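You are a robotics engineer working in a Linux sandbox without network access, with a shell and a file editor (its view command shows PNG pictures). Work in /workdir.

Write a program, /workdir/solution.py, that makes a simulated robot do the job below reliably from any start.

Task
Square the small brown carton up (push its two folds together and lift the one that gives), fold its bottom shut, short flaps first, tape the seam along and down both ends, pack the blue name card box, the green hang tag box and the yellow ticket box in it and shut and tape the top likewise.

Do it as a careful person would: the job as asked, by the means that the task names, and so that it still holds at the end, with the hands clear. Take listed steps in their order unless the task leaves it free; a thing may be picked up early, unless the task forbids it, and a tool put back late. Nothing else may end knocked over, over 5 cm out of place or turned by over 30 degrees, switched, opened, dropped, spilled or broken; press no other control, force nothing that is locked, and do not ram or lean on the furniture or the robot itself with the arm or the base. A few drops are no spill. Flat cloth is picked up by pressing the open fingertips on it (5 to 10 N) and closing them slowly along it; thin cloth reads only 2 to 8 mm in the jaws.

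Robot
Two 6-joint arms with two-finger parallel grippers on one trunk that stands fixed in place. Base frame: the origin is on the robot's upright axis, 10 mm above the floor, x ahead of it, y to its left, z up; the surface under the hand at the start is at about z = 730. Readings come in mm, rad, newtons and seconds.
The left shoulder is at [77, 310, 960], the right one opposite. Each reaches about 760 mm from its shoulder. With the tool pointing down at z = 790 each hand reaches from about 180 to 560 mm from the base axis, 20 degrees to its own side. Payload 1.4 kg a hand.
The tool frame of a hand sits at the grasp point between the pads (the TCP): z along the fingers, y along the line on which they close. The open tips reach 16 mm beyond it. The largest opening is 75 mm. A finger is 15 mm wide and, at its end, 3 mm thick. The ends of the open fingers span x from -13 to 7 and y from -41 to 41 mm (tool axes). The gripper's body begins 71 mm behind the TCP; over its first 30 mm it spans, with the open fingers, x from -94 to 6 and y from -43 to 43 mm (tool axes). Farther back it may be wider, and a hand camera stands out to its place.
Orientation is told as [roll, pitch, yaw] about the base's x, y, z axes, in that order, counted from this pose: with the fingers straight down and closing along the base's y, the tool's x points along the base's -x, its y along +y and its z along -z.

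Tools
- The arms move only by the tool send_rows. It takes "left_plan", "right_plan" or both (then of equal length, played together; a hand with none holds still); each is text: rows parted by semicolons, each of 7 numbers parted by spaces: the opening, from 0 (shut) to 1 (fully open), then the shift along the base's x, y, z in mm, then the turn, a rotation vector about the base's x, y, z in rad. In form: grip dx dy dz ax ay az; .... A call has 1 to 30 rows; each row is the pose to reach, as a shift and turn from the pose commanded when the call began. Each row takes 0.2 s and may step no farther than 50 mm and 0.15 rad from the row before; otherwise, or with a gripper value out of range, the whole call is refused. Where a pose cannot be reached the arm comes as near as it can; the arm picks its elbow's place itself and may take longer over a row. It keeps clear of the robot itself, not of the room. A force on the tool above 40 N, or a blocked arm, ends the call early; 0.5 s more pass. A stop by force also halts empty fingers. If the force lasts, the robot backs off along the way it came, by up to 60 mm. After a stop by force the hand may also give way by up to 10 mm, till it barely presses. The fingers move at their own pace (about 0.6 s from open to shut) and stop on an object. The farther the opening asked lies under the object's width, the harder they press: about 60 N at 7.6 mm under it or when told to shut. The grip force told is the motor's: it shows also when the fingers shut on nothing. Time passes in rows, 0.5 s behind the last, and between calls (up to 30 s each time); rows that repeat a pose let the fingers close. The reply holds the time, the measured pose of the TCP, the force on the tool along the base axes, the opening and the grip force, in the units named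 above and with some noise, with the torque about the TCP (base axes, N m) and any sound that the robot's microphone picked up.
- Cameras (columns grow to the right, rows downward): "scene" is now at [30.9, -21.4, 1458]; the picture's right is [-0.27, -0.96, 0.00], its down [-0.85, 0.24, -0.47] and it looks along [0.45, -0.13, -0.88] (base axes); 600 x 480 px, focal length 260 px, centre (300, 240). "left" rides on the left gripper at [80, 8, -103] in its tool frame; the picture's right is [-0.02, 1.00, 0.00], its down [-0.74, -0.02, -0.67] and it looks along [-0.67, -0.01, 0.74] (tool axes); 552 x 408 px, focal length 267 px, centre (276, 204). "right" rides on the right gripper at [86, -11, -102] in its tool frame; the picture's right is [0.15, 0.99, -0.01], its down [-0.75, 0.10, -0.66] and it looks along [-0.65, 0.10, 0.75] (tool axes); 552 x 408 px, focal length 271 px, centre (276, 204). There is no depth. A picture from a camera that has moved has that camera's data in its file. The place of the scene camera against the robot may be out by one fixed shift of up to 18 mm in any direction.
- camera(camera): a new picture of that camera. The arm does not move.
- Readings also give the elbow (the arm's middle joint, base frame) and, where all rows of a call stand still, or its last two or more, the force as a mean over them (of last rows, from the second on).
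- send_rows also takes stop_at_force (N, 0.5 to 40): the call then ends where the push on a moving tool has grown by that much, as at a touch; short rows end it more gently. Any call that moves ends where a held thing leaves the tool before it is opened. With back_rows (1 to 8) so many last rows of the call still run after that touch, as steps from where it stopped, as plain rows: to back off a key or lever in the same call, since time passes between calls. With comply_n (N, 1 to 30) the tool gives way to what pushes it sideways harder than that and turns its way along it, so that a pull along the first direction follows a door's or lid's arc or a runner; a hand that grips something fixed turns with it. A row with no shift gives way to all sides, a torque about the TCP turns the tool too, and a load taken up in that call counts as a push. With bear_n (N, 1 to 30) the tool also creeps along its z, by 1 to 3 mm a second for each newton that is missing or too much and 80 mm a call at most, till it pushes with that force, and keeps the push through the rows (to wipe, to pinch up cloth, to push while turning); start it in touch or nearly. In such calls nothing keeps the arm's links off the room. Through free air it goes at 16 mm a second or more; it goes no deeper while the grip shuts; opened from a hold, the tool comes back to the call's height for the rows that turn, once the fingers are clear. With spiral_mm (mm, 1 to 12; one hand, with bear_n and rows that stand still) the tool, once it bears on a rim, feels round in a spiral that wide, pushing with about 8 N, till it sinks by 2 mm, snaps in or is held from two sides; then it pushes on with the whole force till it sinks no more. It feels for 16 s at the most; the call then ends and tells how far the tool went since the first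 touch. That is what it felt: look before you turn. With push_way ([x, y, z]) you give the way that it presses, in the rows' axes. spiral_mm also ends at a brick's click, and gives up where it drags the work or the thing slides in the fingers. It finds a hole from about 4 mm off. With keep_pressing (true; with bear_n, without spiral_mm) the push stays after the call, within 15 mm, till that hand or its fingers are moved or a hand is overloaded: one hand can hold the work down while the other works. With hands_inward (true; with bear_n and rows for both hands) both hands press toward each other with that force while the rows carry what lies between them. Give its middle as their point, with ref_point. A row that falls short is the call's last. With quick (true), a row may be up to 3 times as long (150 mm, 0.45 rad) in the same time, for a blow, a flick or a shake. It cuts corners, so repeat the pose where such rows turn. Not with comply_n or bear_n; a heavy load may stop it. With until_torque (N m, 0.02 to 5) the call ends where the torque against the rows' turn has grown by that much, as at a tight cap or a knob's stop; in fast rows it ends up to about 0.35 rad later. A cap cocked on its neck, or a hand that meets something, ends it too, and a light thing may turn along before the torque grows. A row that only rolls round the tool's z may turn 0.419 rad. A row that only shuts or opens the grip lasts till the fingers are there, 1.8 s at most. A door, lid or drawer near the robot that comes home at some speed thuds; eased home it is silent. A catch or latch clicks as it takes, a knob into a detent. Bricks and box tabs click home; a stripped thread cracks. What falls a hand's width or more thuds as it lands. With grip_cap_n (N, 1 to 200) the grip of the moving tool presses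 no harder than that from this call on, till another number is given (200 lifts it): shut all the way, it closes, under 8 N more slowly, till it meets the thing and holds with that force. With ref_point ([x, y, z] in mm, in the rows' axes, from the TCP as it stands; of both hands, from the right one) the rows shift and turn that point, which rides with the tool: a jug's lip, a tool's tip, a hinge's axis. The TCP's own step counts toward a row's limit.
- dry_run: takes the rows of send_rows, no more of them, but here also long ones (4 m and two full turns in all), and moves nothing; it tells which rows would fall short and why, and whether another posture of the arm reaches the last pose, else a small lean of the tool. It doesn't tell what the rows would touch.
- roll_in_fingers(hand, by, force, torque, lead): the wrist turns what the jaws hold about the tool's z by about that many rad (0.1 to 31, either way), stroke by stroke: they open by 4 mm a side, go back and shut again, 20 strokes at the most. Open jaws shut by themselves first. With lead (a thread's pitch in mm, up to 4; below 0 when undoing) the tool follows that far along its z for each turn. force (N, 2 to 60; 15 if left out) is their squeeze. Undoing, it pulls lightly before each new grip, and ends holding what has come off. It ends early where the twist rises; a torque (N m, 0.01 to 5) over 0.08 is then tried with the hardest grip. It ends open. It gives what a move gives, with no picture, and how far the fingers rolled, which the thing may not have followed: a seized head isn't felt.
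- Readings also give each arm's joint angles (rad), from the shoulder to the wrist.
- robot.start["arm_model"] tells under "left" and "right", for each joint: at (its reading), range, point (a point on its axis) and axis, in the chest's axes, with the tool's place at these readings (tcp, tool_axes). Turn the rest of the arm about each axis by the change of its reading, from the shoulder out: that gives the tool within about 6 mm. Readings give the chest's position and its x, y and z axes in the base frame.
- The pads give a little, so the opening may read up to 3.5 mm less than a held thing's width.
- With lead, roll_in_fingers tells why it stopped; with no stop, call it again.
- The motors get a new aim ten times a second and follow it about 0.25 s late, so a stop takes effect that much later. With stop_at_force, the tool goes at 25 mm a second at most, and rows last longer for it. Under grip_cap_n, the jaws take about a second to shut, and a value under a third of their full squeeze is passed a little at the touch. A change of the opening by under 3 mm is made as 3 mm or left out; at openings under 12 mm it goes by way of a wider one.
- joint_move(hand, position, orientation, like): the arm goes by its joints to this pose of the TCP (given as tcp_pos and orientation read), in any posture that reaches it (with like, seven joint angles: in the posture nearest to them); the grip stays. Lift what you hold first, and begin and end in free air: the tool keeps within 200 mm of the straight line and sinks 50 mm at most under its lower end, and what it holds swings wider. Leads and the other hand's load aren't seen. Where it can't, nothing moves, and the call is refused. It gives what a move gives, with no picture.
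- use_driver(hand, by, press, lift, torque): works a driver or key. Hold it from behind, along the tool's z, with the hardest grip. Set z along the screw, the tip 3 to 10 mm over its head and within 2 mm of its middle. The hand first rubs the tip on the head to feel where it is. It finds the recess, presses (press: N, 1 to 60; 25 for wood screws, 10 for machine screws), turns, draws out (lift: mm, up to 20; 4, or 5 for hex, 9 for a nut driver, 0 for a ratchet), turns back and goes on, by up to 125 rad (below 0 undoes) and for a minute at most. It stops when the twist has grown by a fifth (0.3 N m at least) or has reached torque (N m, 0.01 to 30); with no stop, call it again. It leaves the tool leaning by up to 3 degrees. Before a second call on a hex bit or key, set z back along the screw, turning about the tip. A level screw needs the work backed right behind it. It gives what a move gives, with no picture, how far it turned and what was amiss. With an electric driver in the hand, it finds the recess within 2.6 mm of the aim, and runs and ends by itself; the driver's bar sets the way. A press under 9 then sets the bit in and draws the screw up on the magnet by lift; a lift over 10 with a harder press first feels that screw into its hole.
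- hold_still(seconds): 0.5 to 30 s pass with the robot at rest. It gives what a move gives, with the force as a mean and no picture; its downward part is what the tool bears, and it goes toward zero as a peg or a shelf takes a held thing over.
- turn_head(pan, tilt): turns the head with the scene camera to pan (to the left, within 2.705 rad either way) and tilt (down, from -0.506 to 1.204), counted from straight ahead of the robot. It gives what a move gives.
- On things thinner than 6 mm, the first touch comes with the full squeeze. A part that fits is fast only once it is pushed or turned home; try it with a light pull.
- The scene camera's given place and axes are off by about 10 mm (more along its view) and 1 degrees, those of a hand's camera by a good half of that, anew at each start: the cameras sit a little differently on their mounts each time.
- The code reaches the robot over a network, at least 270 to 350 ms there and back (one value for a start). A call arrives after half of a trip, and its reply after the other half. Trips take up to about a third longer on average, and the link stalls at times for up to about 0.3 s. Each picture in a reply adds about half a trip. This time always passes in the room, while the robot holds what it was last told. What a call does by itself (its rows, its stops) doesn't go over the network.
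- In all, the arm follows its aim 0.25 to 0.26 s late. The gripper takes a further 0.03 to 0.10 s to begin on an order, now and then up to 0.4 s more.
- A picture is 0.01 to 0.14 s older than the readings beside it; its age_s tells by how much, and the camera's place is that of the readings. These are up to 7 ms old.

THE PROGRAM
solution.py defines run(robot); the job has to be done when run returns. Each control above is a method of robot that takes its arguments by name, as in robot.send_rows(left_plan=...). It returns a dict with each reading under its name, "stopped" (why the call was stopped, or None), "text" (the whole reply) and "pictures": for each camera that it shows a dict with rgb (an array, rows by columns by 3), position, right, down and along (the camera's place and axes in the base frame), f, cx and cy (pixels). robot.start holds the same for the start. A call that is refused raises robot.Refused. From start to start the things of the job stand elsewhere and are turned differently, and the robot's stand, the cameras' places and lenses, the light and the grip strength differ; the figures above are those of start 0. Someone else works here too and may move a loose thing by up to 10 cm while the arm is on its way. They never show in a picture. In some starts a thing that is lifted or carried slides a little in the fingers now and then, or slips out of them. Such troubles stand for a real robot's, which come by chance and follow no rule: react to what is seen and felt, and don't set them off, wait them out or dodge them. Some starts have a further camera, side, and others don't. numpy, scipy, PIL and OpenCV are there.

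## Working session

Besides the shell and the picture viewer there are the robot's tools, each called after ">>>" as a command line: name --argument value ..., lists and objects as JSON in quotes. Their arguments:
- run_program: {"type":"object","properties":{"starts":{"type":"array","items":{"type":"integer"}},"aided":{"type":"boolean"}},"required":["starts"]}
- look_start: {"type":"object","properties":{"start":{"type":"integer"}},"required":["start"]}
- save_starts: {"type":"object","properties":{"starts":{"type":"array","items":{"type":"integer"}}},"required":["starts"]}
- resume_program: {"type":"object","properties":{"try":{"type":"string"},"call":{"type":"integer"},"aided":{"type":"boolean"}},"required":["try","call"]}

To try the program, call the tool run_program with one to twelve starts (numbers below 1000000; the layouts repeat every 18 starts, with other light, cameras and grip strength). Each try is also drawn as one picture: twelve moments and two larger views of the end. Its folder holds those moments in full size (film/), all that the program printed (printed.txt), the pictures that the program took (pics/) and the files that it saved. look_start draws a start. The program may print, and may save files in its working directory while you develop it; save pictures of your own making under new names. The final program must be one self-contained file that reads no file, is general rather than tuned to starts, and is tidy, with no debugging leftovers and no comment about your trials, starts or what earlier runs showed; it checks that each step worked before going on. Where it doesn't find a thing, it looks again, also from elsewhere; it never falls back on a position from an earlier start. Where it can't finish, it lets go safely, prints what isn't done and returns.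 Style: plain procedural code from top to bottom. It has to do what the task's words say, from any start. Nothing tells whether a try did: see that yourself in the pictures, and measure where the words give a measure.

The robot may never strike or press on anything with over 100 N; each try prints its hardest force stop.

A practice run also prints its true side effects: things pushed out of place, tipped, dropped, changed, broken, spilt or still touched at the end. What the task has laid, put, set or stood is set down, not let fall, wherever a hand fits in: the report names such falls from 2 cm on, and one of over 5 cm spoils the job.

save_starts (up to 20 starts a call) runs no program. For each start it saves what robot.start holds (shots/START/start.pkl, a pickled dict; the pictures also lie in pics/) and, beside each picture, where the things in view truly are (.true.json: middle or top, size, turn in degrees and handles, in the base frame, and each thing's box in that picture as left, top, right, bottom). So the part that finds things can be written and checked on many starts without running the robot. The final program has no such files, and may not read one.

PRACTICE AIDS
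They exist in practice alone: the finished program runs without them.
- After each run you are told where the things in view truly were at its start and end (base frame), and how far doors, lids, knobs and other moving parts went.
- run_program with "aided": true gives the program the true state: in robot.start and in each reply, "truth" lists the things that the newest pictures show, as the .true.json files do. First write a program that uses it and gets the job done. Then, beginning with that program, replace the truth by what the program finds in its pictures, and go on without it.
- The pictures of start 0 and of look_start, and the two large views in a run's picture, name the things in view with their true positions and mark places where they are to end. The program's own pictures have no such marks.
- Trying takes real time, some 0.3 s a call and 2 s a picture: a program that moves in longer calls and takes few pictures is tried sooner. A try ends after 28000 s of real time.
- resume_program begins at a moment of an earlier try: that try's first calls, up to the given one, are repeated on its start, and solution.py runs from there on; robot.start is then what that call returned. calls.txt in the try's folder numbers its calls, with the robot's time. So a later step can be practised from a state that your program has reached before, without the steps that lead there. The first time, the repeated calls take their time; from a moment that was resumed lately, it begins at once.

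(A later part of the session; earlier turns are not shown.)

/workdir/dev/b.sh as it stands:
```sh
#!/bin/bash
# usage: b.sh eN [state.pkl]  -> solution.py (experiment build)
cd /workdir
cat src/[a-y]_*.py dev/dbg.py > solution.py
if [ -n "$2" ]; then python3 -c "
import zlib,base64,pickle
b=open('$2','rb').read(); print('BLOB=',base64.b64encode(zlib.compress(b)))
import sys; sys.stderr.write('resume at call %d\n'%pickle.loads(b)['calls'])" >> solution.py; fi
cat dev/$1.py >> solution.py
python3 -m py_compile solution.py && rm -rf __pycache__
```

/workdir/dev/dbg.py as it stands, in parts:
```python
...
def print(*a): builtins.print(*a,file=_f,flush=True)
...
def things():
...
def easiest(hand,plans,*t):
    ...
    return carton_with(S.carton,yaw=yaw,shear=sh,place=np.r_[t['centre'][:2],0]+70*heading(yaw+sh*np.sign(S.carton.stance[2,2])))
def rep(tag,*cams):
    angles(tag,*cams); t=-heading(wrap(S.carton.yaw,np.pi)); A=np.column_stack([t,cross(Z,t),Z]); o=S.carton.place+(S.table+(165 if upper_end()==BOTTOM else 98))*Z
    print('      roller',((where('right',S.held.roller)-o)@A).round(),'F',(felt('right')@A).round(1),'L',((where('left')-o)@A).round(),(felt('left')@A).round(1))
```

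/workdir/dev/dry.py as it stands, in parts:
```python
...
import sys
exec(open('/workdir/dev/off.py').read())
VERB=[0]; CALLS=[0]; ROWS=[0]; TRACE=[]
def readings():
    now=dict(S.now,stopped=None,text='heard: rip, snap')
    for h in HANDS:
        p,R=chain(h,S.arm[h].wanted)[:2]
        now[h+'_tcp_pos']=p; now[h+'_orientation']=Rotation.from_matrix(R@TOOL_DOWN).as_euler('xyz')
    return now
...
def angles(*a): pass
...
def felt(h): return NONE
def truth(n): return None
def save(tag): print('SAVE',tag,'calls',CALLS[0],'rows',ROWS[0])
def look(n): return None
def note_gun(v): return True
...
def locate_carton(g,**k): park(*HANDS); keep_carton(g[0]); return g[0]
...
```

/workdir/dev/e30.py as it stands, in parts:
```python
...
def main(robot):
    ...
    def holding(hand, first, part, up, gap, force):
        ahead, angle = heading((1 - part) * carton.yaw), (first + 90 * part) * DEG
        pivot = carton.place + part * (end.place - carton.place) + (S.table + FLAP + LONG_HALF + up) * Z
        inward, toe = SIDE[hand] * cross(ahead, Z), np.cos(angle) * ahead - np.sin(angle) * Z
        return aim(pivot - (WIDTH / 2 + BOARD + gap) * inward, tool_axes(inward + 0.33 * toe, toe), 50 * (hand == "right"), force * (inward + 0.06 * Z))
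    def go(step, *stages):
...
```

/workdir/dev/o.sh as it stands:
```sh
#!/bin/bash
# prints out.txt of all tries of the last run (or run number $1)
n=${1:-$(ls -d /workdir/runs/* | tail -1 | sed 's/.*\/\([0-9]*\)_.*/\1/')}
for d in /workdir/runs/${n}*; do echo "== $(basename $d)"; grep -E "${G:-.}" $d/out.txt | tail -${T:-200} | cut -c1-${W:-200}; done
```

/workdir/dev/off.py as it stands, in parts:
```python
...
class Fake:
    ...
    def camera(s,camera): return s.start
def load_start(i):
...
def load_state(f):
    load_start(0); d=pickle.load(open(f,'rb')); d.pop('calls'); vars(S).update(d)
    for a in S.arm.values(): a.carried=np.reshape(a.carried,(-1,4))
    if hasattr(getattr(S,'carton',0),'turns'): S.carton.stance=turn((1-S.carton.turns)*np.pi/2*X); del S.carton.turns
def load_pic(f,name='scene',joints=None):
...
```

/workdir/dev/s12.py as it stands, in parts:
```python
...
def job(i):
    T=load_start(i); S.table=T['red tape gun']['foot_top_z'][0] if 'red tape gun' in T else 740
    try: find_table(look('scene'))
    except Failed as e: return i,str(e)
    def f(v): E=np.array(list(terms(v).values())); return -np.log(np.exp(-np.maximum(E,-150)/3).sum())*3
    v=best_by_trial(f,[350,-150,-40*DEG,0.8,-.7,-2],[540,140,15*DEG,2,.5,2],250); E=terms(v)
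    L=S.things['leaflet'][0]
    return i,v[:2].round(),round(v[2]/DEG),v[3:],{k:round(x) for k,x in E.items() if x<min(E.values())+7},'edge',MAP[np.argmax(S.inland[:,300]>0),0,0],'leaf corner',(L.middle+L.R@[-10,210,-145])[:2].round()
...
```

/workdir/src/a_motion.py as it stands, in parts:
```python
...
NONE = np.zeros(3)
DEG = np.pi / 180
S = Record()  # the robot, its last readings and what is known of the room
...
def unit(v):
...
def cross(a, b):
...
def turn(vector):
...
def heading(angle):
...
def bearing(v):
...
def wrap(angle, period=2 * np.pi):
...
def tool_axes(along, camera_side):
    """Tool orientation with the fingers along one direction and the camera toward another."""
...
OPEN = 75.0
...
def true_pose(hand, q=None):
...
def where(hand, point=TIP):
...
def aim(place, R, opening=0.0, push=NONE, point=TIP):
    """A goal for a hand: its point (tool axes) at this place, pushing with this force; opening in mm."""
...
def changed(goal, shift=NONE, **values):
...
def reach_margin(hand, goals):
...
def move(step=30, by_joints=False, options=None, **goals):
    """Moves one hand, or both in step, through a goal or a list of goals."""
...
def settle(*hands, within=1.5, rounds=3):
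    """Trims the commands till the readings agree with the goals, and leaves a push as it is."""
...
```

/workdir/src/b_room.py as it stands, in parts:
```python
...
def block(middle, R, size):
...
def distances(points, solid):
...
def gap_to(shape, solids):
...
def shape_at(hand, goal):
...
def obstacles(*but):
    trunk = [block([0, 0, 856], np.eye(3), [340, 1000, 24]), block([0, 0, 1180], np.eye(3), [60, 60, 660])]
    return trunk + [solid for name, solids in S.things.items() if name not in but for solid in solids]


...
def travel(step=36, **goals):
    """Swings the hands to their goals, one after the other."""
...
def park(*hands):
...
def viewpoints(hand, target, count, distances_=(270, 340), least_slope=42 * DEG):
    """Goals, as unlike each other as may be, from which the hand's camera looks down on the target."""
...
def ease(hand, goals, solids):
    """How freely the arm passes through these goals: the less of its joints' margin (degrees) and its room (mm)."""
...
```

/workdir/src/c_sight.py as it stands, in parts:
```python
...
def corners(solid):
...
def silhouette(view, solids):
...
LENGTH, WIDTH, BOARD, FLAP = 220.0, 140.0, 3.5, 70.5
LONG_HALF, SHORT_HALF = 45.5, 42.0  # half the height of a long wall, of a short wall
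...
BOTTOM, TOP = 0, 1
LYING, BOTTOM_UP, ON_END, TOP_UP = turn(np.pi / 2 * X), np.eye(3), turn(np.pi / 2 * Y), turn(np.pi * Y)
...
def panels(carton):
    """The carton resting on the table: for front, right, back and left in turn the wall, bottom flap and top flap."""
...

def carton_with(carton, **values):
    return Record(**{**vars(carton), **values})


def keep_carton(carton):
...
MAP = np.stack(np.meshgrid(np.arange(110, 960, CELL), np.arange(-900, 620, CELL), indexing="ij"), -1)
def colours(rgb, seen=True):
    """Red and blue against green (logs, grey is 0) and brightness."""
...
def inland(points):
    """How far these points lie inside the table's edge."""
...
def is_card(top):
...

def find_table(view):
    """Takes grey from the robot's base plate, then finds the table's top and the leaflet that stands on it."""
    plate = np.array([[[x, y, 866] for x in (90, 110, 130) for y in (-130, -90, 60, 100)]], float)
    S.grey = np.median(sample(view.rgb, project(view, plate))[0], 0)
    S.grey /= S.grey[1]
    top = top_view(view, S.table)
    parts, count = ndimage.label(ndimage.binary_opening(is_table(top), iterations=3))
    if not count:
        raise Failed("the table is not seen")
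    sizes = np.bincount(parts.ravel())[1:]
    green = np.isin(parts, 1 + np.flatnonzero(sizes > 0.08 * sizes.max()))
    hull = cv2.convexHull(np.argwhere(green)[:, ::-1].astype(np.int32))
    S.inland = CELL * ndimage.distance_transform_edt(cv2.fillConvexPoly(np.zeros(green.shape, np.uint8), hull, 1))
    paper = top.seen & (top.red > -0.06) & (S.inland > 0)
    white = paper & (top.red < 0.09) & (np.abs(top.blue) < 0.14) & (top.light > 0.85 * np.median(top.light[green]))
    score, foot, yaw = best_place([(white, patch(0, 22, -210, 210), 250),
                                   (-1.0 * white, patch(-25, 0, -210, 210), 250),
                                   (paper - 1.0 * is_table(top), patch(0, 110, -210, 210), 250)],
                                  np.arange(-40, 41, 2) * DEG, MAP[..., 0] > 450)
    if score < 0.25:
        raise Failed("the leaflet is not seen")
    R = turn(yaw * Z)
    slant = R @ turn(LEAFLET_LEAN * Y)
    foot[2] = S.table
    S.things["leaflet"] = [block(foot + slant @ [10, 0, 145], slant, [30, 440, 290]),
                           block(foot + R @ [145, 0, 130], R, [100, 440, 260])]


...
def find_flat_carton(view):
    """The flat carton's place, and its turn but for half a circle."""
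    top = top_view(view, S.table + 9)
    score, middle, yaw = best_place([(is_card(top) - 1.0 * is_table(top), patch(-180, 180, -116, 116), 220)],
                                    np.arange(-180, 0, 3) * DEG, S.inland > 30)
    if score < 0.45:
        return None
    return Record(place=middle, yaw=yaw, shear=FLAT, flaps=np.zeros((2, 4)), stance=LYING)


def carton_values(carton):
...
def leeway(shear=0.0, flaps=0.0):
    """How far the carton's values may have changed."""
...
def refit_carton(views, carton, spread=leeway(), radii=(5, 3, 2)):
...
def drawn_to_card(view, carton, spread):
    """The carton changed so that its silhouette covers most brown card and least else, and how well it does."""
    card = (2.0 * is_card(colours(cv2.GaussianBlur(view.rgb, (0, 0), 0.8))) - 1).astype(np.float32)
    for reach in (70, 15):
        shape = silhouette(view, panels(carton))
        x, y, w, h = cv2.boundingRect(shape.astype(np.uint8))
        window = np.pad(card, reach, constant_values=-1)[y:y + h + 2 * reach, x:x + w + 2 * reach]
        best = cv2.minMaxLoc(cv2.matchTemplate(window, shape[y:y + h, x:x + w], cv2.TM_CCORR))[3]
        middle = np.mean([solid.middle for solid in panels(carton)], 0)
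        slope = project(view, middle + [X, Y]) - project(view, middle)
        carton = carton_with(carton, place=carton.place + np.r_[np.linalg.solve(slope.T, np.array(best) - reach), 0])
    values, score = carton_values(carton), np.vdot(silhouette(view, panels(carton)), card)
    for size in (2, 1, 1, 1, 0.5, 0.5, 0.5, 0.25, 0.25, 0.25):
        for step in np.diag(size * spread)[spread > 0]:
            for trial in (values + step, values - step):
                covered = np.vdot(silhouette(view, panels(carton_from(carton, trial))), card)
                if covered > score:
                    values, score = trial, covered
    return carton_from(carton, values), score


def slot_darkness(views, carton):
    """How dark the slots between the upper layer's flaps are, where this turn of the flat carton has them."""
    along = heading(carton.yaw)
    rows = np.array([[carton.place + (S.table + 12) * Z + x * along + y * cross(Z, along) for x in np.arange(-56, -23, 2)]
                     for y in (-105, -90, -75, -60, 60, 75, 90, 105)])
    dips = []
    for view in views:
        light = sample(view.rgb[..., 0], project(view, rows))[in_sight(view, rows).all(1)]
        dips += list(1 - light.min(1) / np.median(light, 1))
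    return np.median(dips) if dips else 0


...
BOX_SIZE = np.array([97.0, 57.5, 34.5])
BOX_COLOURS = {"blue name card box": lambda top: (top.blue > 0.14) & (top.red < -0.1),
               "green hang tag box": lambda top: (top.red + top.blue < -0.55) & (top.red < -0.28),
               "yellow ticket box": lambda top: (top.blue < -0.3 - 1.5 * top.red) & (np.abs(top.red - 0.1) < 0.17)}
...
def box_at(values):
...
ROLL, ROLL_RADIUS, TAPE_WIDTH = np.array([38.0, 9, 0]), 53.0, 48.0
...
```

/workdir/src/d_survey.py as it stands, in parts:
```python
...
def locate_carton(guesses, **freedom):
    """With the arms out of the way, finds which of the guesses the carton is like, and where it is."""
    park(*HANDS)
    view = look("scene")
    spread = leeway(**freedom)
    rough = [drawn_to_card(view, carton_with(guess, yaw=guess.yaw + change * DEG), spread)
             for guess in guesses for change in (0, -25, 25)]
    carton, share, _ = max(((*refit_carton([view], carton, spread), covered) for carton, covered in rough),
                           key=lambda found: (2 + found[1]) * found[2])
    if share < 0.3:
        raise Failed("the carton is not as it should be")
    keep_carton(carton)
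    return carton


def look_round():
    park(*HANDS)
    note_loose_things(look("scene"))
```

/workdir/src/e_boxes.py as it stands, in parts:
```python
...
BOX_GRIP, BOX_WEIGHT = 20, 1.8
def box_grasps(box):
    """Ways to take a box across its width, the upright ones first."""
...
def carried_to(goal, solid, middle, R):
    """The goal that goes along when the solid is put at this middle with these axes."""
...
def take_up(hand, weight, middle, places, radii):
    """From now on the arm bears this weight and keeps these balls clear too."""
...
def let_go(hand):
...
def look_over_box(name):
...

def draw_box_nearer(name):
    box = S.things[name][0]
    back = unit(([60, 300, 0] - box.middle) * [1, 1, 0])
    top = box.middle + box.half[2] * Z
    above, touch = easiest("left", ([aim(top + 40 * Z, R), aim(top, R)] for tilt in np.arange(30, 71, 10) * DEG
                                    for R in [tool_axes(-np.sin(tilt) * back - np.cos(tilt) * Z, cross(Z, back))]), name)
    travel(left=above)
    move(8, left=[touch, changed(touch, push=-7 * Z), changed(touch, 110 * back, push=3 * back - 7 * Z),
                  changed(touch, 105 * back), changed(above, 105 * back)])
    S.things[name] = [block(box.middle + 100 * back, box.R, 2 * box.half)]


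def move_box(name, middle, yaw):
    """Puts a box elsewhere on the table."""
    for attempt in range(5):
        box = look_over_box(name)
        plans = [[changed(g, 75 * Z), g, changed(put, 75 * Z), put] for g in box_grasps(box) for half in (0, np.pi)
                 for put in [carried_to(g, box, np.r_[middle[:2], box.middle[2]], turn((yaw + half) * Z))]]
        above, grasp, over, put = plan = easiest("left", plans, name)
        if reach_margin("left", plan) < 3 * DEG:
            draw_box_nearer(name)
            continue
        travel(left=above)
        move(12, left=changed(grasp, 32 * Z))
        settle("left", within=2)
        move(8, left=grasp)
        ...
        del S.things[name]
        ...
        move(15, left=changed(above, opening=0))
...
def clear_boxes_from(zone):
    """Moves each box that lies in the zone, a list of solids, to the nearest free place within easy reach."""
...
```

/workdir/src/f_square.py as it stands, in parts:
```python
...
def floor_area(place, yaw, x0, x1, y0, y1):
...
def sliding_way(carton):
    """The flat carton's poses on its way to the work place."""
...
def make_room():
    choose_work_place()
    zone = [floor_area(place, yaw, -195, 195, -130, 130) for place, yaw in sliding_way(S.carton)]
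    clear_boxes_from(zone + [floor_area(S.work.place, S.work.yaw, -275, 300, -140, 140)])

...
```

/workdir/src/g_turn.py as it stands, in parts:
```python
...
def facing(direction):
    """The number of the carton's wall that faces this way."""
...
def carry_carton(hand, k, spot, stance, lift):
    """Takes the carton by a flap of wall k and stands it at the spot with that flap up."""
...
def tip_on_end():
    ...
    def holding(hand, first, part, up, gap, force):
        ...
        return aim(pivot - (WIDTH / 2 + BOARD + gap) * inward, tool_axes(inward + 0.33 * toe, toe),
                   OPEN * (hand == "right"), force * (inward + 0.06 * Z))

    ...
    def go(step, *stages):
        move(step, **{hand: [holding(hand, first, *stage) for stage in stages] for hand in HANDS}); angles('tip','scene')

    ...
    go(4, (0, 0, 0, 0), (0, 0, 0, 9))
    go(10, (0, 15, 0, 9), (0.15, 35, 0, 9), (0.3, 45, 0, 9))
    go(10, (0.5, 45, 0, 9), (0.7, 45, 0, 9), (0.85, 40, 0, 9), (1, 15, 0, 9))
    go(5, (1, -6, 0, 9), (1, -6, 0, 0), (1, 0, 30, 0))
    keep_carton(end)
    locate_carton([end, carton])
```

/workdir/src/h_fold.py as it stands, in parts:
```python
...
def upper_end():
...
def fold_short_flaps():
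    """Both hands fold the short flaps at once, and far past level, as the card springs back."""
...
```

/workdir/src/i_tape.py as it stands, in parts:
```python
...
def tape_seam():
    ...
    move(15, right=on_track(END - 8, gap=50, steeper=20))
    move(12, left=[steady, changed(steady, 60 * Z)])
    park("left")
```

View /workdir/dev/m1.png

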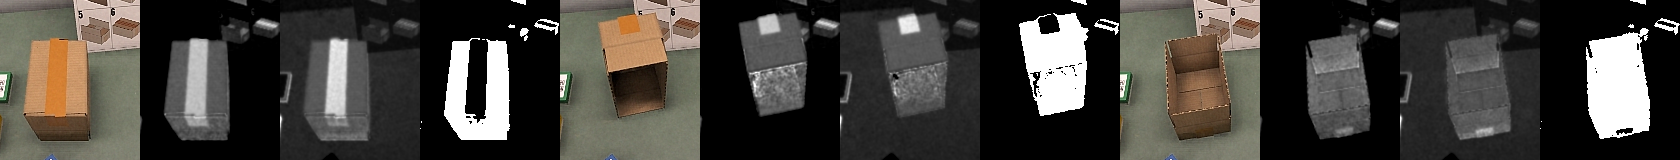

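```bash
cd /workdir && python3 - <<'E'
s=open('src/c_sight.py').read()
s=s.replace('''def carton_with(carton, **values):''','''def tape_strips(carton, end):
    """The tape along one seam and down both short walls, as thin solids with y pointing into the carton."""
    walls = panels(carton)[::3]
    along, out = walls[0].R[:, 0], walls[0].R[:, 2] * (1 if end == BOTTOM else -1)
    seam = block((walls[0].middle + walls[2].middle) / 2 + (LONG_HALF + BOARD) * out,
                 np.column_stack([along, -out, cross(out, along)]), [LENGTH, 0, TAPE_WIDTH])
    return [seam] + [block(wall.middle + 22 * out - BOARD / 2 * wall.R[:, 1], wall.R, [TAPE_WIDTH, 0, 48])
                     for wall in walls[1::2]]


def carton_with(carton, **values):''')
s=s.replace('''def find_table(view):''','''def is_tape(top):
    return top.seen & (top.red > 0.26) & (top.red < 0.55) & (top.blue < -0.52)


def find_table(view):''')
s=s.replace("flaps=np.zeros((2, 4)), stance=LYING)","flaps=np.zeros((2, 4)), stance=LYING, taped=())")
s=s.replace('''    card = (2.0 * is_card(colours(cv2.GaussianBlur(view.rgb, (0, 0), 0.8))) - 1).astype(np.float32)
''','''    picture = colours(cv2.GaussianBlur(view.rgb, (0, 0), 0.8))
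    card = (2.0 * (is_card(picture) | is_tape(picture)) - 1).astype(np.float32)
''')
s=s.replace('''def slot_darkness(''','''def tape_mismatch(view, carton):
    """At how many of the carton's pixels there is tape where none should be, or none where it should."""
    strips = [strip for end in carton.taped for strip in tape_strips(carton, end)
              if strip.R[:, 1] @ (view.place - strip.middle) < 0]
    seen = is_tape(colours(cv2.GaussianBlur(view.rgb, (0, 0), 0.8)))
    return np.vdot(silhouette(view, panels(carton)), np.abs(silhouette(view, strips) - seen))


def slot_darkness(''')
open('src/c_sight.py','w').write(s)
s=open('src/d_survey.py').read()
s=s.replace("key=lambda found: (2 + found[1]) * found[2])","key=lambda found: (2 + found[1]) * (found[2] - 2 * tape_mismatch(view, found[0])))")
s=s.replace('''def look_round():''','''def inspect_carton(hand):
    """Measures the carton more closely, with a hand's camera."""
    views = []
    for goal in viewpoints(hand, S.carton.place + (S.table + 100) * Z, 3, (270, 320), 50 * DEG):
        travel(**{hand: goal})
        views.append(look(hand))
    keep_carton(refit_carton(views, S.carton, leeway(0.05, 0.03), (10, 6, 4, 3, 2))[0])
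    return views


def look_round():''')
open('src/d_survey.py','w').write(s)
s=open('src/i_tape.py').read()
s=s.replace('''    move(12, left=[steady, changed(steady, 60 * Z)])
    park("left")''','''    move(12, left=[steady, changed(steady, 60 * Z)])
    park("left")
    keep_carton(carton_with(S.carton, taped=(*S.carton.taped, upper_end()), shear=np.pi / 2))''')
open('src/i_tape.py','w').write(s)
s=open('src/g_turn.py').read()
s=s.replace("locate_carton([end, carton])","locate_carton([end, carton, carton_with(end, stance=TOP_UP)], shear=0.03)").replace('OPEN * (hand == "right")','50 * (hand == "right")').replace("(0.3, 45, 0, 9)","(0.3, 52, 0, 9)").replace("(0.5, 45, 0, 9), (0.7, 45, 0, 9), (0.85, 40, 0, 9)","(0.5, 54, 0, 9), (0.7, 46, 0, 9), (0.85, 32, 0, 9)").replace("; angles('tip','scene')","")
open('src/g_turn.py','w').write(s)
for f in ('dev/dbg.py','dev/off.py'):
    s=open(f).read()
    s=s.replace("    if hasattr(getattr(S,'carton',0),'turns')","    if hasattr(S,'carton'): vars(S.carton).setdefault('taped',())\n    if hasattr(getattr(S,'carton',0),'turns')")
    open(f,'w').write(s)
E
cat > src/j_pack.py <<'E'

# ---------------------------------------------------------------- packing

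# Two boxes lie lengthwise along the long walls and the third across them, all in the middle: so the short flaps
# can still be folded past level.
FLOOR = 2 * BOARD


def way_in(number, grasp, height):
    """The goals by which a box, held by the middle of its foot, goes from above the carton down to its place."""
    ahead = heading(wrap(S.carton.yaw + np.pi / 2, np.pi))
    floor = S.carton.place + (S.table + FLOOR) * Z
    if number == 2:
        stops = [(-12, up, 0) for up in (195, 100, height + 22, height - 2)]
    else:
        stops = [(side * aside, up, side * tilt) for side in [(1, -1)[number]]
                 for aside, up, tilt in ((0, 195, 0), (0, 100, 0), (30, 48, 14), (32, 4, 14))]
    return [aim(floor + aside * ahead + up * Z,
                tool_axes(np.sin(tilt * DEG) * ahead - np.cos(tilt * DEG) * Z, -ahead if number == 2 else cross(Z, ahead)),
                point=grasp.point) for aside, up, tilt in stops]


def pack_box(number, name):
    box = look_over_box(name)
    foot, point = np.r_[box.middle[:2], S.table], np.array([-22.0 * (number == 2), 0, 31])
    above, grasp = easiest("left", ([aim(foot + up * Z, tool_axes(-Z, side * box.R[:, 0]), OPEN, point=point) for up in (70, 0)]
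                                    for side in (1, -1)), name)
    travel(left=above)
    move(12, left=changed(grasp, 30 * Z))
    settle("left", within=1.5)
    move(8, left=grasp)
    move(options=dict(grip_cap_n=BOX_GRIP), left=[changed(grasp, opening=0)] * 7)
    p, R = true_pose("left")
    grasp = changed(grasp, point=(foot - p) @ R * [1, 0, 1], opening=0); print(name,box.half*2,S.now['left_width'],grasp.point)
    del S.things[name]
    take_up("left", BOX_WEIGHT, box.middle, corners(box), np.zeros(8))
    move(15, left=changed(grasp, 70 * Z))
    over, inside, near, put = way_in(number, grasp, BOX_SIZE[2])
    travel(25, left=over)
    settle("left", within=2); rep('over','left')
    move(10, left=[inside, near])
    settle("left", within=1.5); rep('near','left','scene')
    move(6, left=put); rep('put','left','scene')
    let_go("left")
    opening = S.now["left_width"] + 9
    move(8, left=[put] + [changed(goal, opening=opening) for goal in (put, put, put, near, inside)]); rep('out','left')
    move(15, left=changed(over, opening=opening))
E
cat > dev/e32.py <<'E'
def rep(tag,*cams):
    angles(tag,*cams); c=truth('small brown carton inside'); g=S.arm['left'].goal
    if c:
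        a=heading(wrap(c['yaw']*DEG+np.pi/2,np.pi)); A=np.c_[a,cross(Z,a),Z]; o=np.array(c.get('centre',c.get('top')))
        print('     err',(where('left',g.point)-g.place).round(),'F',felt('left').round(),*['%s%s y%.0f t%.0f'%(n[0],((t['centre']-o)@A).round(),wrap(t['yaw']-c['yaw'],180),t['tilt']) for n in BOX_COLOURS for t in [truth(n)] if t and n not in S.things])
def main(robot):
    VERB[0]=0
    keep_carton(carton_with(S.carton,taped=(BOTTOM,),shear=np.pi/2)); c=S.carton
    locate_carton([carton_with(c,stance=s) for s in (ON_END,BOTTOM_UP,TOP_UP)],shear=0.03); print(S.carton.stance[2,2])
    carry_carton('left',facing(Z),S.folding,TOP_UP,25); save('over')
    for i,n in enumerate(BOX_COLOURS):
        inspect_carton('left'); print('INSPECT',carton_values(S.carton)[:2].round(),(carton_values(S.carton)[2:]/DEG).round())
        pack_box(i,n)
    inspect_carton('left'); save('packed')
E
sed -i 's/^def look(n): return None/def look(n): return None\ndef inspect_carton(h): return []/' dev/dry.py
sed 's/^def rep(tag/def rep0(tag/' dev/e32.py > dev/e0.py; python3 dev/dry.py e0 runs/059_start22/state_end.pkl
```

```text
6.123233995736766e-17
   ! 6 carry_carton:46 main:10 {'l carton': -11}
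SAVE over calls 8 rows 101
INSPECT [415.  10.] [90. 90. 90. 88. 90. 88.  0.  0.  0.  0.]
   ! 10 travel:115 pack_box:28 {'l trunk': -15}
   ! 11 pack_box:29 main:13 {'l trunk': -24}
   ! 12 pack_box:31 main:13 {'l trunk': -24}
   ! 13 pack_box:32 main:13 {'l trunk': -21}
blue name card box [99.85 57.92 34.64] 0.0 [-0.28  0.   31.01]
   ! 14 pack_box:37 main:13 {'l trunk': -20}
   ! 15 travel:115 pack_box:39 {'l j3': -18, 'l trunk': -11}
   ! 17 pack_box:41 main:13 {'l j3': -13}
   ! 21 pack_box:47 main:13 {'l j3': -19}
INSPECT [415.  10.] [90. 90. 90. 88. 90. 88.  0.  0.  0.  0.]
   ! 22 travel:115 look_over_box:33 {'l j3': -14}
green hang tag box [96.04 53.76 33.39] 0.0 [-0.29  0.   30.99]
   ! 28 travel:115 pack_box:39 {'l j3': -18}
   ! 29 pack_box:41 main:13 {'l j3': -13}
   ! 31 pack_box:43 main:13 {'l carton': -5}
   ! 32 pack_box:46 main:13 {'l carton': -5}
   ! 33 pack_box:47 main:13 {'l j3': -19}
INSPECT [415.  10.] [90. 90. 90. 88. 90. 88.  0.  0.  0.  0.]
   ! 34 travel:115 look_over_box:33 {'l j3': -14}
yellow ticket box [96.33 61.26 34.8 ] 0.0 [-22.29   0.    30.98]
   ! 40 travel:115 pack_box:39 {'l j3': -5}
   ! 41 pack_box:41 main:13 {'l j3': -3}
   ! 44 pack_box:47 main:13 {'l j3': -5}
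SAVE packed calls 45 rows 576
calls 45 rows 576
```

```bash
cd /workdir && python3 - <<'E'
s=open('src/e_boxes.py').read()
a=s.index('def move_box')
s=s[:a]+'''def holds_box():
    return S.now["left_width"] > 45


def take_box(name, grasp):
    """Lifts the box and tells whether the hand has it."""
    travel(left=changed(grasp, 70 * Z))
    move(12, left=changed(grasp, 30 * Z))
    settle("left", within=1.5)
    move(8, left=grasp)
    move(options=dict(grip_cap_n=BOX_GRIP), left=[changed(grasp, opening=0)] * 7)
    box = S.things.pop(name)[0]
    take_up("left", BOX_WEIGHT, box.middle, corners(box), np.zeros(8))
    move(15, left=changed(grasp, 70 * Z, opening=0))
    return holds_box()


def free_place(name):
    """The nearest place for a box that is within easy reach and out of the way."""
    box, shoulder = S.things[name][0], np.array([60, 300, S.table + 15])
    places = np.c_[MAP[::4, ::4].reshape(-1, 2), np.full(MAP[::4, ::4, 0].size, shoulder[2])]
    radius = np.linalg.norm(places - shoulder, axis=1)
    ends = places + np.array([-22, 22])[:, None, None] * (places - shoulder) / radius[:, None]
    room = np.min([distances(ends, solid) - 72 for solid in obstacles(name)]
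                  + [distances(ends, solid) - 42 for solid in S.zone] + [inland(ends) - 48], axis=(0, 1))
    room = np.min([room, radius - 260, 520 - radius, places[:, 0] - 290], axis=0)
    place = places[np.argmin(np.linalg.norm(places - box.middle, axis=1) - 20 * np.minimum(room, 0))]
    return block(np.r_[place[:2], box.middle[2]], turn(bearing(place - shoulder) * Z), 2 * box.half)


def move_box(name):
    """Puts a box in a free place, or draws it nearer if it is out of reach."""
    box, spot = S.things[name][0], free_place(name)
    plans = [[changed(g, 70 * Z), g, changed(put, 70 * Z), put] for g in box_grasps(box) for half in (0, np.pi)
             for put in [carried_to(g, box, spot.middle, spot.R @ turn(half * Z))]]
    _, grasp, over, put = plan = easiest("left", plans, name)
    if reach_margin("left", plan) < 3 * DEG:
        return draw_box_nearer(name)
    if take_box(name, grasp):
        travel(25, left=changed(over, opening=0))
        move(10, left=changed(put, -Z, opening=0))
        let_go("left")
        move(15, left=[put, put, put, over])
        box = spot
    let_go("left")
    S.things[name] = [box]


def clear_boxes():
    """Moves the boxes out of the zone in which the carton is handled."""
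    for attempt in range(8):
        look_round()
        names = [name for name in BOX_COLOURS for box in S.things[name]
                 if min(distances(np.vstack([corners(box), box.middle]), solid).min() for solid in S.zone) < 0]
        if not names:
            return
        name = max(names, key=lambda name: S.things[name][0].middle[1])
        look_over_box(name)
        move_box(name)
'''
open('src/e_boxes.py','w').write(s)
s=open('src/f_square.py').read()
s=s.replace('''    zone = [floor_area(place, yaw, -195, 195, -130, 130) for place, yaw in sliding_way(S.carton)]
    clear_boxes_from(zone + [floor_area(S.work.place, S.work.yaw, -275, 300, -140, 140)])''','''    lasting = [floor_area(spot.place, 0, -135, 135, -135, 140) for spot in (S.folding, S.taping)]
    S.zone = [*lasting, floor_area(S.work.place, S.work.yaw, -275, 300, -140, 140),
              *(floor_area(place, yaw, -195, 195, -130, 130) for place, yaw in sliding_way(S.carton))]
    clear_boxes()
    S.zone = lasting''')
open('src/f_square.py','w').write(s)
E
cat > src/j_pack.py <<'E'

# ---------------------------------------------------------------- packing

# Two boxes lie lengthwise along the long walls and the third across them, all in the middle: so the short flaps
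# can still be folded past level.
FLOOR = 2 * BOARD


def way_in(number, foot):
    """The goals by which a box, with its foot at this point of the tool, goes from above the carton to its place."""
    ahead = heading(wrap(S.carton.yaw + np.pi / 2, np.pi))
    if number == 2:
        stops = [(-12, up, 0) for up in (195, 140, 100, BOX_SIZE[2] + 20, BOX_SIZE[2] - 2)]
    else:
        stops = [(side * aside, up, side * tilt) for side in [(1, -1)[number]]
                 for aside, up, tilt in ((0, 195, 0), (0, 140, 0), (0, 100, 0), (30, 48, 14), (32, 4, 14))]
    goals, body = [], np.array([0, 0, -90.0])
    for aside, up, tilt in stops:
        R = tool_axes(np.sin(tilt * DEG) * ahead - np.cos(tilt * DEG) * Z, -ahead if number == 2 else cross(Z, ahead))
        place = S.carton.place + aside * ahead + (S.table + FLOOR + up) * Z + R @ (body - foot)
        swung = [aim(place + R_ @ (foot - body), R_, point=foot)
                 for swing in range(0, 1 + int(up / 6), 3) for R_ in [turn(-swing * DEG * ahead) @ R]]
        goals.append(max(swung, key=lambda goal: min(5 * DEG, reach_margin("left", [goal]))))
    return goals


def pack_box(number, name):
    box, point = look_over_box(name), np.array([-22.0 * (number == 2), 0, 31])
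    plan = easiest("left", ([aim(np.r_[box.middle[:2], S.table + up], tool_axes(-Z, side * box.R[:, 0]), OPEN, point=point)
                             for up in (70, 0)] for side in (1, -1)), name)
    if ease("left", plan, obstacles(name)) < 4:
        return move_box(name)
    take_box(name, plan[1])
    foot = S.arm["left"].load[1] * [1, 0, 1] + box.half[2] * Z; print(name,box.half*2,S.now['left_width'],foot)
    over, *inside, put = way_in(number, foot)
    travel(25, left=over)
    settle("left", within=2); rep('over','left')
    move(10, left=inside)
    settle("left", within=1.5); rep('near','left','scene')
    move(6, left=put); rep('put','left','scene')
    let_go("left")
    opening = S.now["left_width"] + 9
    move(8, left=[put] + [changed(goal, opening=opening) for goal in (put, put, put, *inside[::-1], over)]); rep('out','left')
    return True
E
sed -i 's/        pack_box(i,n)/        pack_box(i,n) or pack_box(i,n)/; s/^    VERB\[0\]=0$/    VERB[0]=0; S.folding.place[1]=25; S.zone=[floor_area(spot.place, 0, -135, 135, -135, 140) for spot in (S.folding, S.taping)]/' dev/e32.py; cat >> dev/e32.py <<'E'
    fold_short_flaps(); save('short')
E
sed 's/^def rep(tag/def rep0(tag/' dev/e32.py > dev/e0.py; python3 dev/dry.py e0 runs/059_start22/state_end.pkl
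```

```text
6.123233995736766e-17
SAVE over calls 8 rows 101
INSPECT [415.  25.] [90. 90. 90. 88. 90. 88.  0.  0.  0.  0.]
   ! 10 travel:115 take_box:57 {'l trunk': -12}
   ! 11 take_box:58 move_box:89 {'l trunk': -18}
   ! 12 take_box:60 move_box:89 {'l trunk': -18}
   ! 13 take_box:61 move_box:89 {'l trunk': -9}
   ! 14 take_box:64 move_box:89 {'l trunk': -20}
   ! 15 travel:115 look_over_box:33 {'l trunk': -7}
   ! 16 travel:115 take_box:57 {'l trunk': -12}
   ! 17 take_box:58 move_box:89 {'l trunk': -18}
   ! 18 take_box:60 move_box:89 {'l trunk': -18}
   ! 19 take_box:61 move_box:89 {'l trunk': -9}
   ! 20 take_box:64 move_box:89 {'l trunk': -20}
INSPECT [415.  25.] [90. 90. 90. 88. 90. 88.  0.  0.  0.  0.]
   ! 21 travel:115 look_over_box:33 {'l trunk': -9}
green hang tag box [96.04 53.76 33.39] 0.0 [-0.28  0.   30.99]
   ! 29 pack_box:40 main:13 {'l carton': -6}
   ! 30 pack_box:43 main:13 {'l carton': -6}
INSPECT [415.  25.] [90. 90. 90. 88. 90. 88.  0.  0.  0.  0.]
yellow ticket box [96.33 61.26 34.8 ] 0.0 [-22.27   0.    30.98]
SAVE packed calls 42 rows 515
   ! 45 fold_short_flaps:60 main:15 {'l carton': -25, 'r carton': -25}
   ! 47 fold_short_flaps:61 main:15 {'l carton': -24, 'r carton': -24}
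SAVE short calls 50 rows 627
calls 50 rows 627
```

```bash
cd /workdir && sed -i "s/^        now\[h+'_tcp_pos'\]=p;/        now[h+'_width']=(55 if h=='left' else 22) if len(S.arm[h].carried) else 3; now[h+'_tcp_pos']=p;/" dev/dry.py && python3 dev/dry.py e0 runs/059_start22/state_end.pkl | grep -v trunk | head; dev/b.sh e32 runs/059_start22/state_end.pkl
```

```text
6.123233995736766e-17
SAVE over calls 8 rows 101
INSPECT [415.  25.] [90. 90. 90. 88. 90. 88.  0.  0.  0.  0.]
blue name card box [99.85 57.92 34.64] 55 [-0.27  0.   31.  ]
   ! 27 pack_box:43 main:13 {'l carton': -1}
INSPECT [415.  25.] [90. 90. 90. 88. 90. 88.  0.  0.  0.  0.]
green hang tag box [96.04 53.76 33.39] 55 [-0.28  0.   30.99]
   ! 37 pack_box:40 main:13 {'l carton': -6}
   ! 38 pack_box:43 main:13 {'l carton': -6}
INSPECT [415.  25.] [90. 90. 90. 88. 90. 88.  0.  0.  0.  0.]resume at call 313
```

>>> resume_program --try "059_start22" --call 313 --aided true

```text
start 22: the program ran to its end; ended at 806 s after 30 calls; force stops 0; side effects: none; picture: runs/062_start22/film.png
truly, at the start (base frame, mm): small brown carton middle [332.0, -135.0, 739.0], turned -93.0 degrees; blue name card box middle [216.0, 116.0, 753.0], turned -56.0 degrees; small brown carton inside top [293.0, -133.0, 810.0], turned -93.0 degrees; green hang tag box middle [467.0, 127.0, 753.0], turned -155.0 degrees; yellow ticket box middle [349.0, 198.0, 753.0], turned 151.0 degrees; small brown carton left bottom flap middle [257.0, -91.0, 745.0], turned to 0.0 degrees (shut 90.0, open 0.0); small brown carton front bottom flap middle [251.0, -131.0, 739.0], turned to 0.0 degrees (shut 90.0, open 0.0); small brown carton left wall middle [334.0, -95.0, 745.0], turned to 2.0 degrees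 (shut 90.0, open 0.0); small brown carton left top flap middle [412.0, -100.0, 745.0], turned to 0.0 degrees (shut 90.0, open 0.0); small brown carton front top flap middle [413.0, -140.0, 739.0], turned to 0.0 degrees (shut 90.0, open 0.0); small brown carton back bottom flap middle [243.0, -270.0, 747.0], turned to 0.0 degrees (shut 90.0, open 0.0); small brown carton back wall middle [324.0, -275.0, 747.0], turned to 178.0 degrees (shut 90.0, open 0.0); small brown carton back top flap middle [405.0, -280.0, 747.0], turned to 0.0 degrees (shut 90.0, open 0.0)
truly, at the end (base frame, mm): small brown carton middle [486.0, 34.0, 784.0], turned -92.0 degrees; blue name card box middle [216.0, 116.0, 753.0], turned -56.0 degrees; green hang tag box middle [502.0, 238.0, 753.0], turned 173.0 degrees; yellow ticket box middle [358.0, 264.0, 753.0], turned 174.0 degrees; small brown carton back top flap middle [344.0, 33.0, 866.0], turned to 1.4 degrees (shut 90.0, open 0.0); small brown carton back wall middle [343.0, 33.0, 784.0], turned to 92.7 degrees (shut 90.0, open 0.0); small brown carton back bottom flap middle [378.0, 32.0, 739.0], turned to 90.2 degrees (shut 90.0, open 0.0); small brown carton left top flap middle [418.0, 146.0, 862.0], turned to -1.3 degrees (shut 90.0, open 0.0); small brown carton front bottom flap middle [451.0, 35.0, 739.0], turned to 90.3 degrees (shut 90.0, open 0.0); small brown carton right bottom flap middle [410.0, -43.0, 742.0], turned to 89.9 degrees (shut 90.0, open 0.0); small brown carton right top flap middle [411.0, -78.0, 862.0], turned to 1.2 degrees (shut 90.0, open 0.0); small brown carton right wall middle [411.0, -78.0, 784.0], turned to 87.3 degrees (shut 90.0, open 0.0); small brown carton front top flap middle [483.0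, 34.0, 865.0], turned to 5.0 degrees (shut 90.0, open 0.0); red tape gun middle [317.0, -535.0, 766.0], turned 18.0 degrees
truly, parts that move: small brown carton left bottom flap turns from 90 (shut) to 0 (open) degrees: 0 at the start, 0 to 90 on the way, 89.9 at the end; small brown carton front bottom flap turns from 90 (shut) to 0 (open) degrees: 0 at the start, 0 to 90.4 on the way, 90.3 at the end; small brown carton left wall turns from 90 (shut) to 0 (open) degrees: 2 at the start, 2 to 87.3 on the way, 87.3 at the end; small brown carton left top flap turns from 90 (shut) to 0 (open) degrees: 0 at the start, -1.8 to 2.5 on the way, -1.3 at the end; small brown carton front top flap turns from 90 (shut) to 0 (open) degrees: 0 at the start, 0 to 16.9 on the way, 5 at the end; small brown carton back bottom flap turns from 90 (shut) to 0 (open) degrees: 0 at the start, 0 to 90.3 on the way, 90.2 at the end; small brown carton back wall turns from 90 (shut) to 0 (open) degrees: 178 at the start, 92.7 to 178 on the way, 92.7 at the end; small brown carton back top flap turns from 90 (shut) to 0 (open) degrees: 0 at the start, 0 to 1.4 on the way, 1.4 at the end
```

```bash
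cd /workdir && dev/o.sh | sed 's/ [a-z]*=[-0-9]*//g' | tr '\n' '~' | sed 's/~  *err/ err/g' | tr '~' '\n'
```

```text
== 062_start22
## 314 located 730.4 S[510 -66 850] y95 t87
SEE [509.  -2.] yaw 5.3 shear 89.5 [[90, 88, 90, 88], [0, 0, 0, 0]] share 0.35
6.123233995736766e-17
   easiest left [0] of 4 30
NOTE 321 None ["left hand out of reach, approached as far as the arm can: row 1 (row 1: the arm can't take that pose from this posture; short by 0.0 mm and 0.087 rad)"]
## 323 located 760.1 S[486  34 784] y-92 t90
SEE [421.  33.] yaw 87.5 shear 84.5 [[90, 88, 90, 88], [0, 0, 0, 0]] share 0.58
SAVED over call 323
INSPECT [420.  34.] [88. 87. 90. 88. 91. 88.  0.  0.  0.  1.]
   easiest left [0] of 2 -5
   easiest left [17] of 24 5
NOTE 333 None ["left hand out of reach, approached as far as the arm can: row 18 (row 18: the arm would meet the robot's body; short by 6.0 mm and 0.035 rad)"]
NOTE 335 None ["left hand out of reach, approached as far as the arm can: row 1 (row 1: the arm would meet the robot's body; short by 7.0 mm and 0.0 rad)"]
NOTE 336 None ["left hand out of reach, approached as far as the arm can: row 1 (row 1: the arm would meet the robot's body; short by 13.0 mm and 0.017 rad)"]
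NOTE 337 None ["left hand out of reach, approached as far as the arm can: row 1 (row 1: the arm would meet the robot's body; short by 25.0 mm and 0.017 rad)"]
   easiest left [0] of 2 -5
   easiest left [9] of 24 5
NOTE 341 None ["left hand out of reach, approached as far as the arm can: row 21 (row 21: the arm would meet the robot's body; short by 6.0 mm and 0.035 rad)"]
NOTE 342 None ["left hand out of reach, approached as far as the arm can: row 1 (row 1: the arm would meet the robot's body; short by 6.0 mm and 0.035 rad)"]
NOTE 343 None ["left hand out of reach, approached as far as the arm can: row 1 (row 1: the arm would meet the robot's body; short by 6.0 mm and 0.035 rad)"]
  File "solution.py", line 1733, in pack_box
    return move_box(name)
  File "solution.py", line 1161, in move_box
    if take_box(name, grasp):
  File "solution.py", line 1129, in take_box
    travel(left=changed(grasp, 70 * Z))
  File "solution.py", line 415, in travel
    raise Failed(f"the {hand} arm is held up on its way")
<run_path>.Failed: the left arm is held up on its way
SAVED crash call 343
```

```bash
cd /workdir; cat > dev/t12.py <<'E'
exec(open('dev/off.py').read())
for i in range(18):
    T=load_start(i); o=[]
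    for n in BOX_COLOURS:
        if n not in T: o.append('?'); continue
        t=T[n]; S.table=t['foot_top_z'][0]; box=box_at([*t['centre'][:2],t['yaw']*DEG,*BOX_SIZE]); res='NONE'
        for sd,tilt in sorted([(s,t) for s in (0,-12,12) for t in range(-60,61,10)],key=lambda a:abs(a[0])*4+abs(a[1])):
            ok=False
            for side in (box.R[:,0],-box.R[:,0]):
                g=aim(np.r_[box.middle[:2], S.table + 19], turn(sd*DEG*side)@tool_axes(np.sin(tilt*DEG) * side - np.cos(tilt*DEG) * Z, side), OPEN,point=np.array([0, 0, 6.0]))
                P=[g,changed(g,70*Z)]
                ok|=ease('left',P,[])>4 and min(gap_to(shape_at('left',p)[:-8],obstacles()) for p in P)>22
            if ok: res='%d/%d'%(tilt,sd); break
        o.append('%s r%.0f %s'%(np.array(t['centre'][:2]).astype(int),np.linalg.norm(box.middle[:2]-[60,300]),res))
    print(i,' | '.join(o))
E
python3 dev/t12.py
```

```text
0 [371  41] r405 0/0 | [456 264] r398 0/0 | [503  59] r504 -10/0
1 [674 186] r624 -50/0 | [417  88] r415 0/0 | [682  11] r686 -50/-12
2 [359  54] r387 0/0 | [301 190] r265 0/0 | [467 122] r444 0/0
3 [524 152] r487 0/0 | [353 124] r342 0/0 | [678 163] r633 NONE
4 [216 116] r241 NONE | [467 128] r442 0/0 | [349 198] r306 0/0
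5 [534 209] r483 -10/0 | [350  74] r368 0/0 | [378 202] r333 0/0
6 [452  46] r467 0/0 | [290 114] r296 0/0 | [610 116] r580 -30/0
7 [475   6] r509 -10/0 | [491 162] r453 0/0 | [642 138] r604 20/-12
8 [249 232] r201 0/0 | [436  98] r427 0/0 | [439 277] r380 0/0
9 [612 -72] r666 -50/-12 | [375 -29] r455 0/0 | [490 -11] r531 10/0
10 [427 174] r388 0/0 | [230 212] r191 30/0 | [344 302] r284 0/0
11 [357  25] r405 0/0 | [495  44] r505 0/0 | [656  61] r642 NONE
12 [439 -74] r532 -20/0 | [573  32] r579 -30/0 | [445  60] r454 0/0
13 [500 -56] r566 -30/0 | [214 105] r248 NONE | [347  18] r402 0/0
14 [530 -48] r585 10/12 | [654  31] r652 NONE | [401  11] r447 0/0
15 [346  56] r376 0/0 | [474 -10] r517 0/0 | [ 631 -115] r706 NONE
16 [404  37] r433 0/0 | [636  88] r614 NONE | [509 126] r482 0/0
17 [386 140] r363 0/0 | [501  28] r518 0/-12 | [602  82] r584 -30/0
```

```bash
cd /workdir && python3 - <<'E'
s=open('src/b_room.py').read()
s=s.replace("[340, 1000, 24]","[372, 1030, 44]")
open('src/b_room.py','w').write(s)
s=open('src/e_boxes.py').read()
a=s.index('def draw_box_nearer'); b=s.index('def holds_box')
s=s[:a]+'''def drag_box(name, spot):
    """Drags a box some way toward the spot, the fingertips on its lid."""
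    box, solids = S.things[name][0], obstacles(name)

    def cost(shift):
        room = min(distances(box.middle + np.outer([0.5, 1], shift), solid).min() for solid in solids)
        return np.linalg.norm(box.middle + shift - spot.middle) - 2 * min(room, 60)

    shift = min((length * heading(angle * DEG) for length in (70, 110) for angle in range(0, 360, 15)), key=cost)
    top, way = box.middle + box.half[2] * Z - 8 * unit(shift), unit(shift)
    leans = [tool_axes(np.sin(tilt * DEG) * toward - np.cos(tilt * DEG) * Z, side * toward) for tilt in range(15, 66, 10)
             for side in (-1, 1) for toward in map(heading, np.arange(0, 360, 15) * DEG)]
    above, touch, end = easiest("left", ([aim(top + step, R, 20) for step in (30 * Z, NONE, shift)] for R in leans), name)
    travel(left=above)
    settle("left", within=2)
    move(8, left=[touch, changed(touch, push=-9 * Z), changed(end, push=3 * way - 9 * Z), end, changed(end, 30 * Z)]); print('DRAG',name,box.middle,shift,touch.R[2])
    S.things[name] = [block(box.middle + shift, box.R, 2 * box.half)]


'''+s[b:]
s=s.replace('''    if reach_margin("left", plan) < 3 * DEG:
        return draw_box_nearer(name)''','''    if ease("left", plan, obstacles(*BOX_COLOURS)) < 5:
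        return drag_box(name, spot)''')
open('src/e_boxes.py','w').write(s)
s=open('dev/e32.py').read()
a=s.index("    keep_carton(carton_with(S.carton,taped"); b=s.index("    for i,n in")
s=s[:a]+s[b:]
s=s.replace("pack_box(i,n) or pack_box(i,n)","pack_box(i,n) or pack_box(i,n) or pack_box(i,n)")
open('dev/e32.py','w').write(s)
E
sed 's/^def rep(tag/def rep0(tag/' dev/e32.py > dev/e0.py; time python3 dev/dry.py e0 runs/062_start22/state_over.pkl | head -8;  dev/b.sh e32 runs/062_start22/state_over.pkl
```

```text
INSPECT [421.  33.] [88. 84. 90. 88. 90. 88.  0.  0.  0.  0.]
   ! 1 travel:115 drag_box:52 {'l trunk': -10}
   ! 2 drag_box:54 move_box:95 {'l trunk': -10}
DRAG blue name card box [226.6  112.67 757.82] [ 28.47 106.25   0.  ] [ 0.26  0.   -0.97]
   ! 4 travel:115 look_over_box:33 {'l trunk': -2}
   ! 6 travel:115 take_box:64 {'l trunk': -6}
   ! 7 take_box:65 pack_box:33 {'l trunk': -11}
   ! 8 take_box:67 pack_box:33 {'l trunk': -11}
real	0m2.727s
user	0m2.855s
sys	0m0.051s
resume at call 323
```

>>> resume_program --try "062_start22" --call 323 --aided true

```text
start 22: the program ran to its end; ended at 1044 s after 124 calls; force stops 0; side effects: none; picture: runs/063_start22/film.png
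truly, at the start (base frame, mm): small brown carton middle [332.0, -135.0, 739.0], turned -93.0 degrees; blue name card box middle [216.0, 116.0, 753.0], turned -56.0 degrees; small brown carton inside top [293.0, -133.0, 810.0], turned -93.0 degrees; green hang tag box middle [467.0, 127.0, 753.0], turned -155.0 degrees; yellow ticket box middle [349.0, 198.0, 753.0], turned 151.0 degrees; small brown carton left bottom flap middle [257.0, -91.0, 745.0], turned to 0.0 degrees (shut 90.0, open 0.0); small brown carton front bottom flap middle [251.0, -131.0, 739.0], turned to 0.0 degrees (shut 90.0, open 0.0); small brown carton left wall middle [334.0, -95.0, 745.0], turned to 2.0 degrees (shut 90.0, open 0.0); small brown carton left top flap middle [412.0, -100.0, 745.0], turned to 0.0 degrees (shut 90.0, open 0.0); small brown carton front top flap middle [413.0, -140.0, 739.0], turned to 0.0 degrees (shut 90.0, open 0.0); small brown carton back bottom flap middle [243.0, -270.0, 747.0], turned to 0.0 degrees (shut 90.0, open 0.0); small brown carton back wall middle [324.0, -275.0, 747.0], turned to 178.0 degrees (shut 90.0, open 0.0); small brown carton back top flap middle [405.0, -280.0, 747.0], turned to 0.0 degrees (shut 90.0, open 0.0)
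truly, at the end (base frame, mm): small brown carton middle [480.0, 34.0, 784.0], turned -93.0 degrees; blue name card box middle [436.0, 33.0, 760.0], turned -94.0 degrees; green hang tag box middle [372.0, 37.0, 760.0], turned 87.0 degrees; yellow ticket box middle [398.0, 36.0, 792.0], turned 176.0 degrees; red tape gun middle [317.0, -535.0, 766.0], turned 18.0 degrees; small brown carton left top flap middle [414.0, 146.0, 862.0], turned to 1.3 degrees (shut 90.0, open 0.0); small brown carton left wall middle [414.0, 147.0, 784.0], turned to 87.3 degrees (shut 90.0, open 0.0)
truly, parts that move: small brown carton left bottom flap turns from 90 (shut) to 0 (open) degrees: 0 at the start, 0 to 89.9 on the way, 89.8 at the end; small brown carton front bottom flap turns from 90 (shut) to 0 (open) degrees: 0 at the start, 0 to 90.3 on the way, 90.2 at the end; small brown carton left wall turns from 90 (shut) to 0 (open) degrees: 2 at the start, 2 to 87.3 on the way, 87.3 at the end; small brown carton left top flap turns from 90 (shut) to 0 (open) degrees: 0 at the start, -1.8 to 2.6 on the way, 1.3 at the end; small brown carton front top flap turns from 90 (shut) to 0 (open) degrees: 0 at the start, 0 to 5 on the way, 4.1 at the end; small brown carton back bottom flap turns from 90 (shut) to 0 (open) degrees: 0 at the start, 0 to 90.2 on the way, 90.1 at the end; small brown carton back wall turns from 90 (shut) to 0 (open) degrees: 178 at the start, 92.7 to 178 on the way, 92.7 at the end; small brown carton back top flap turns from 90 (shut) to 0 (open) degrees: 0 at the start, -1.4 to 1.4 on the way, -1.2 at the end
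```

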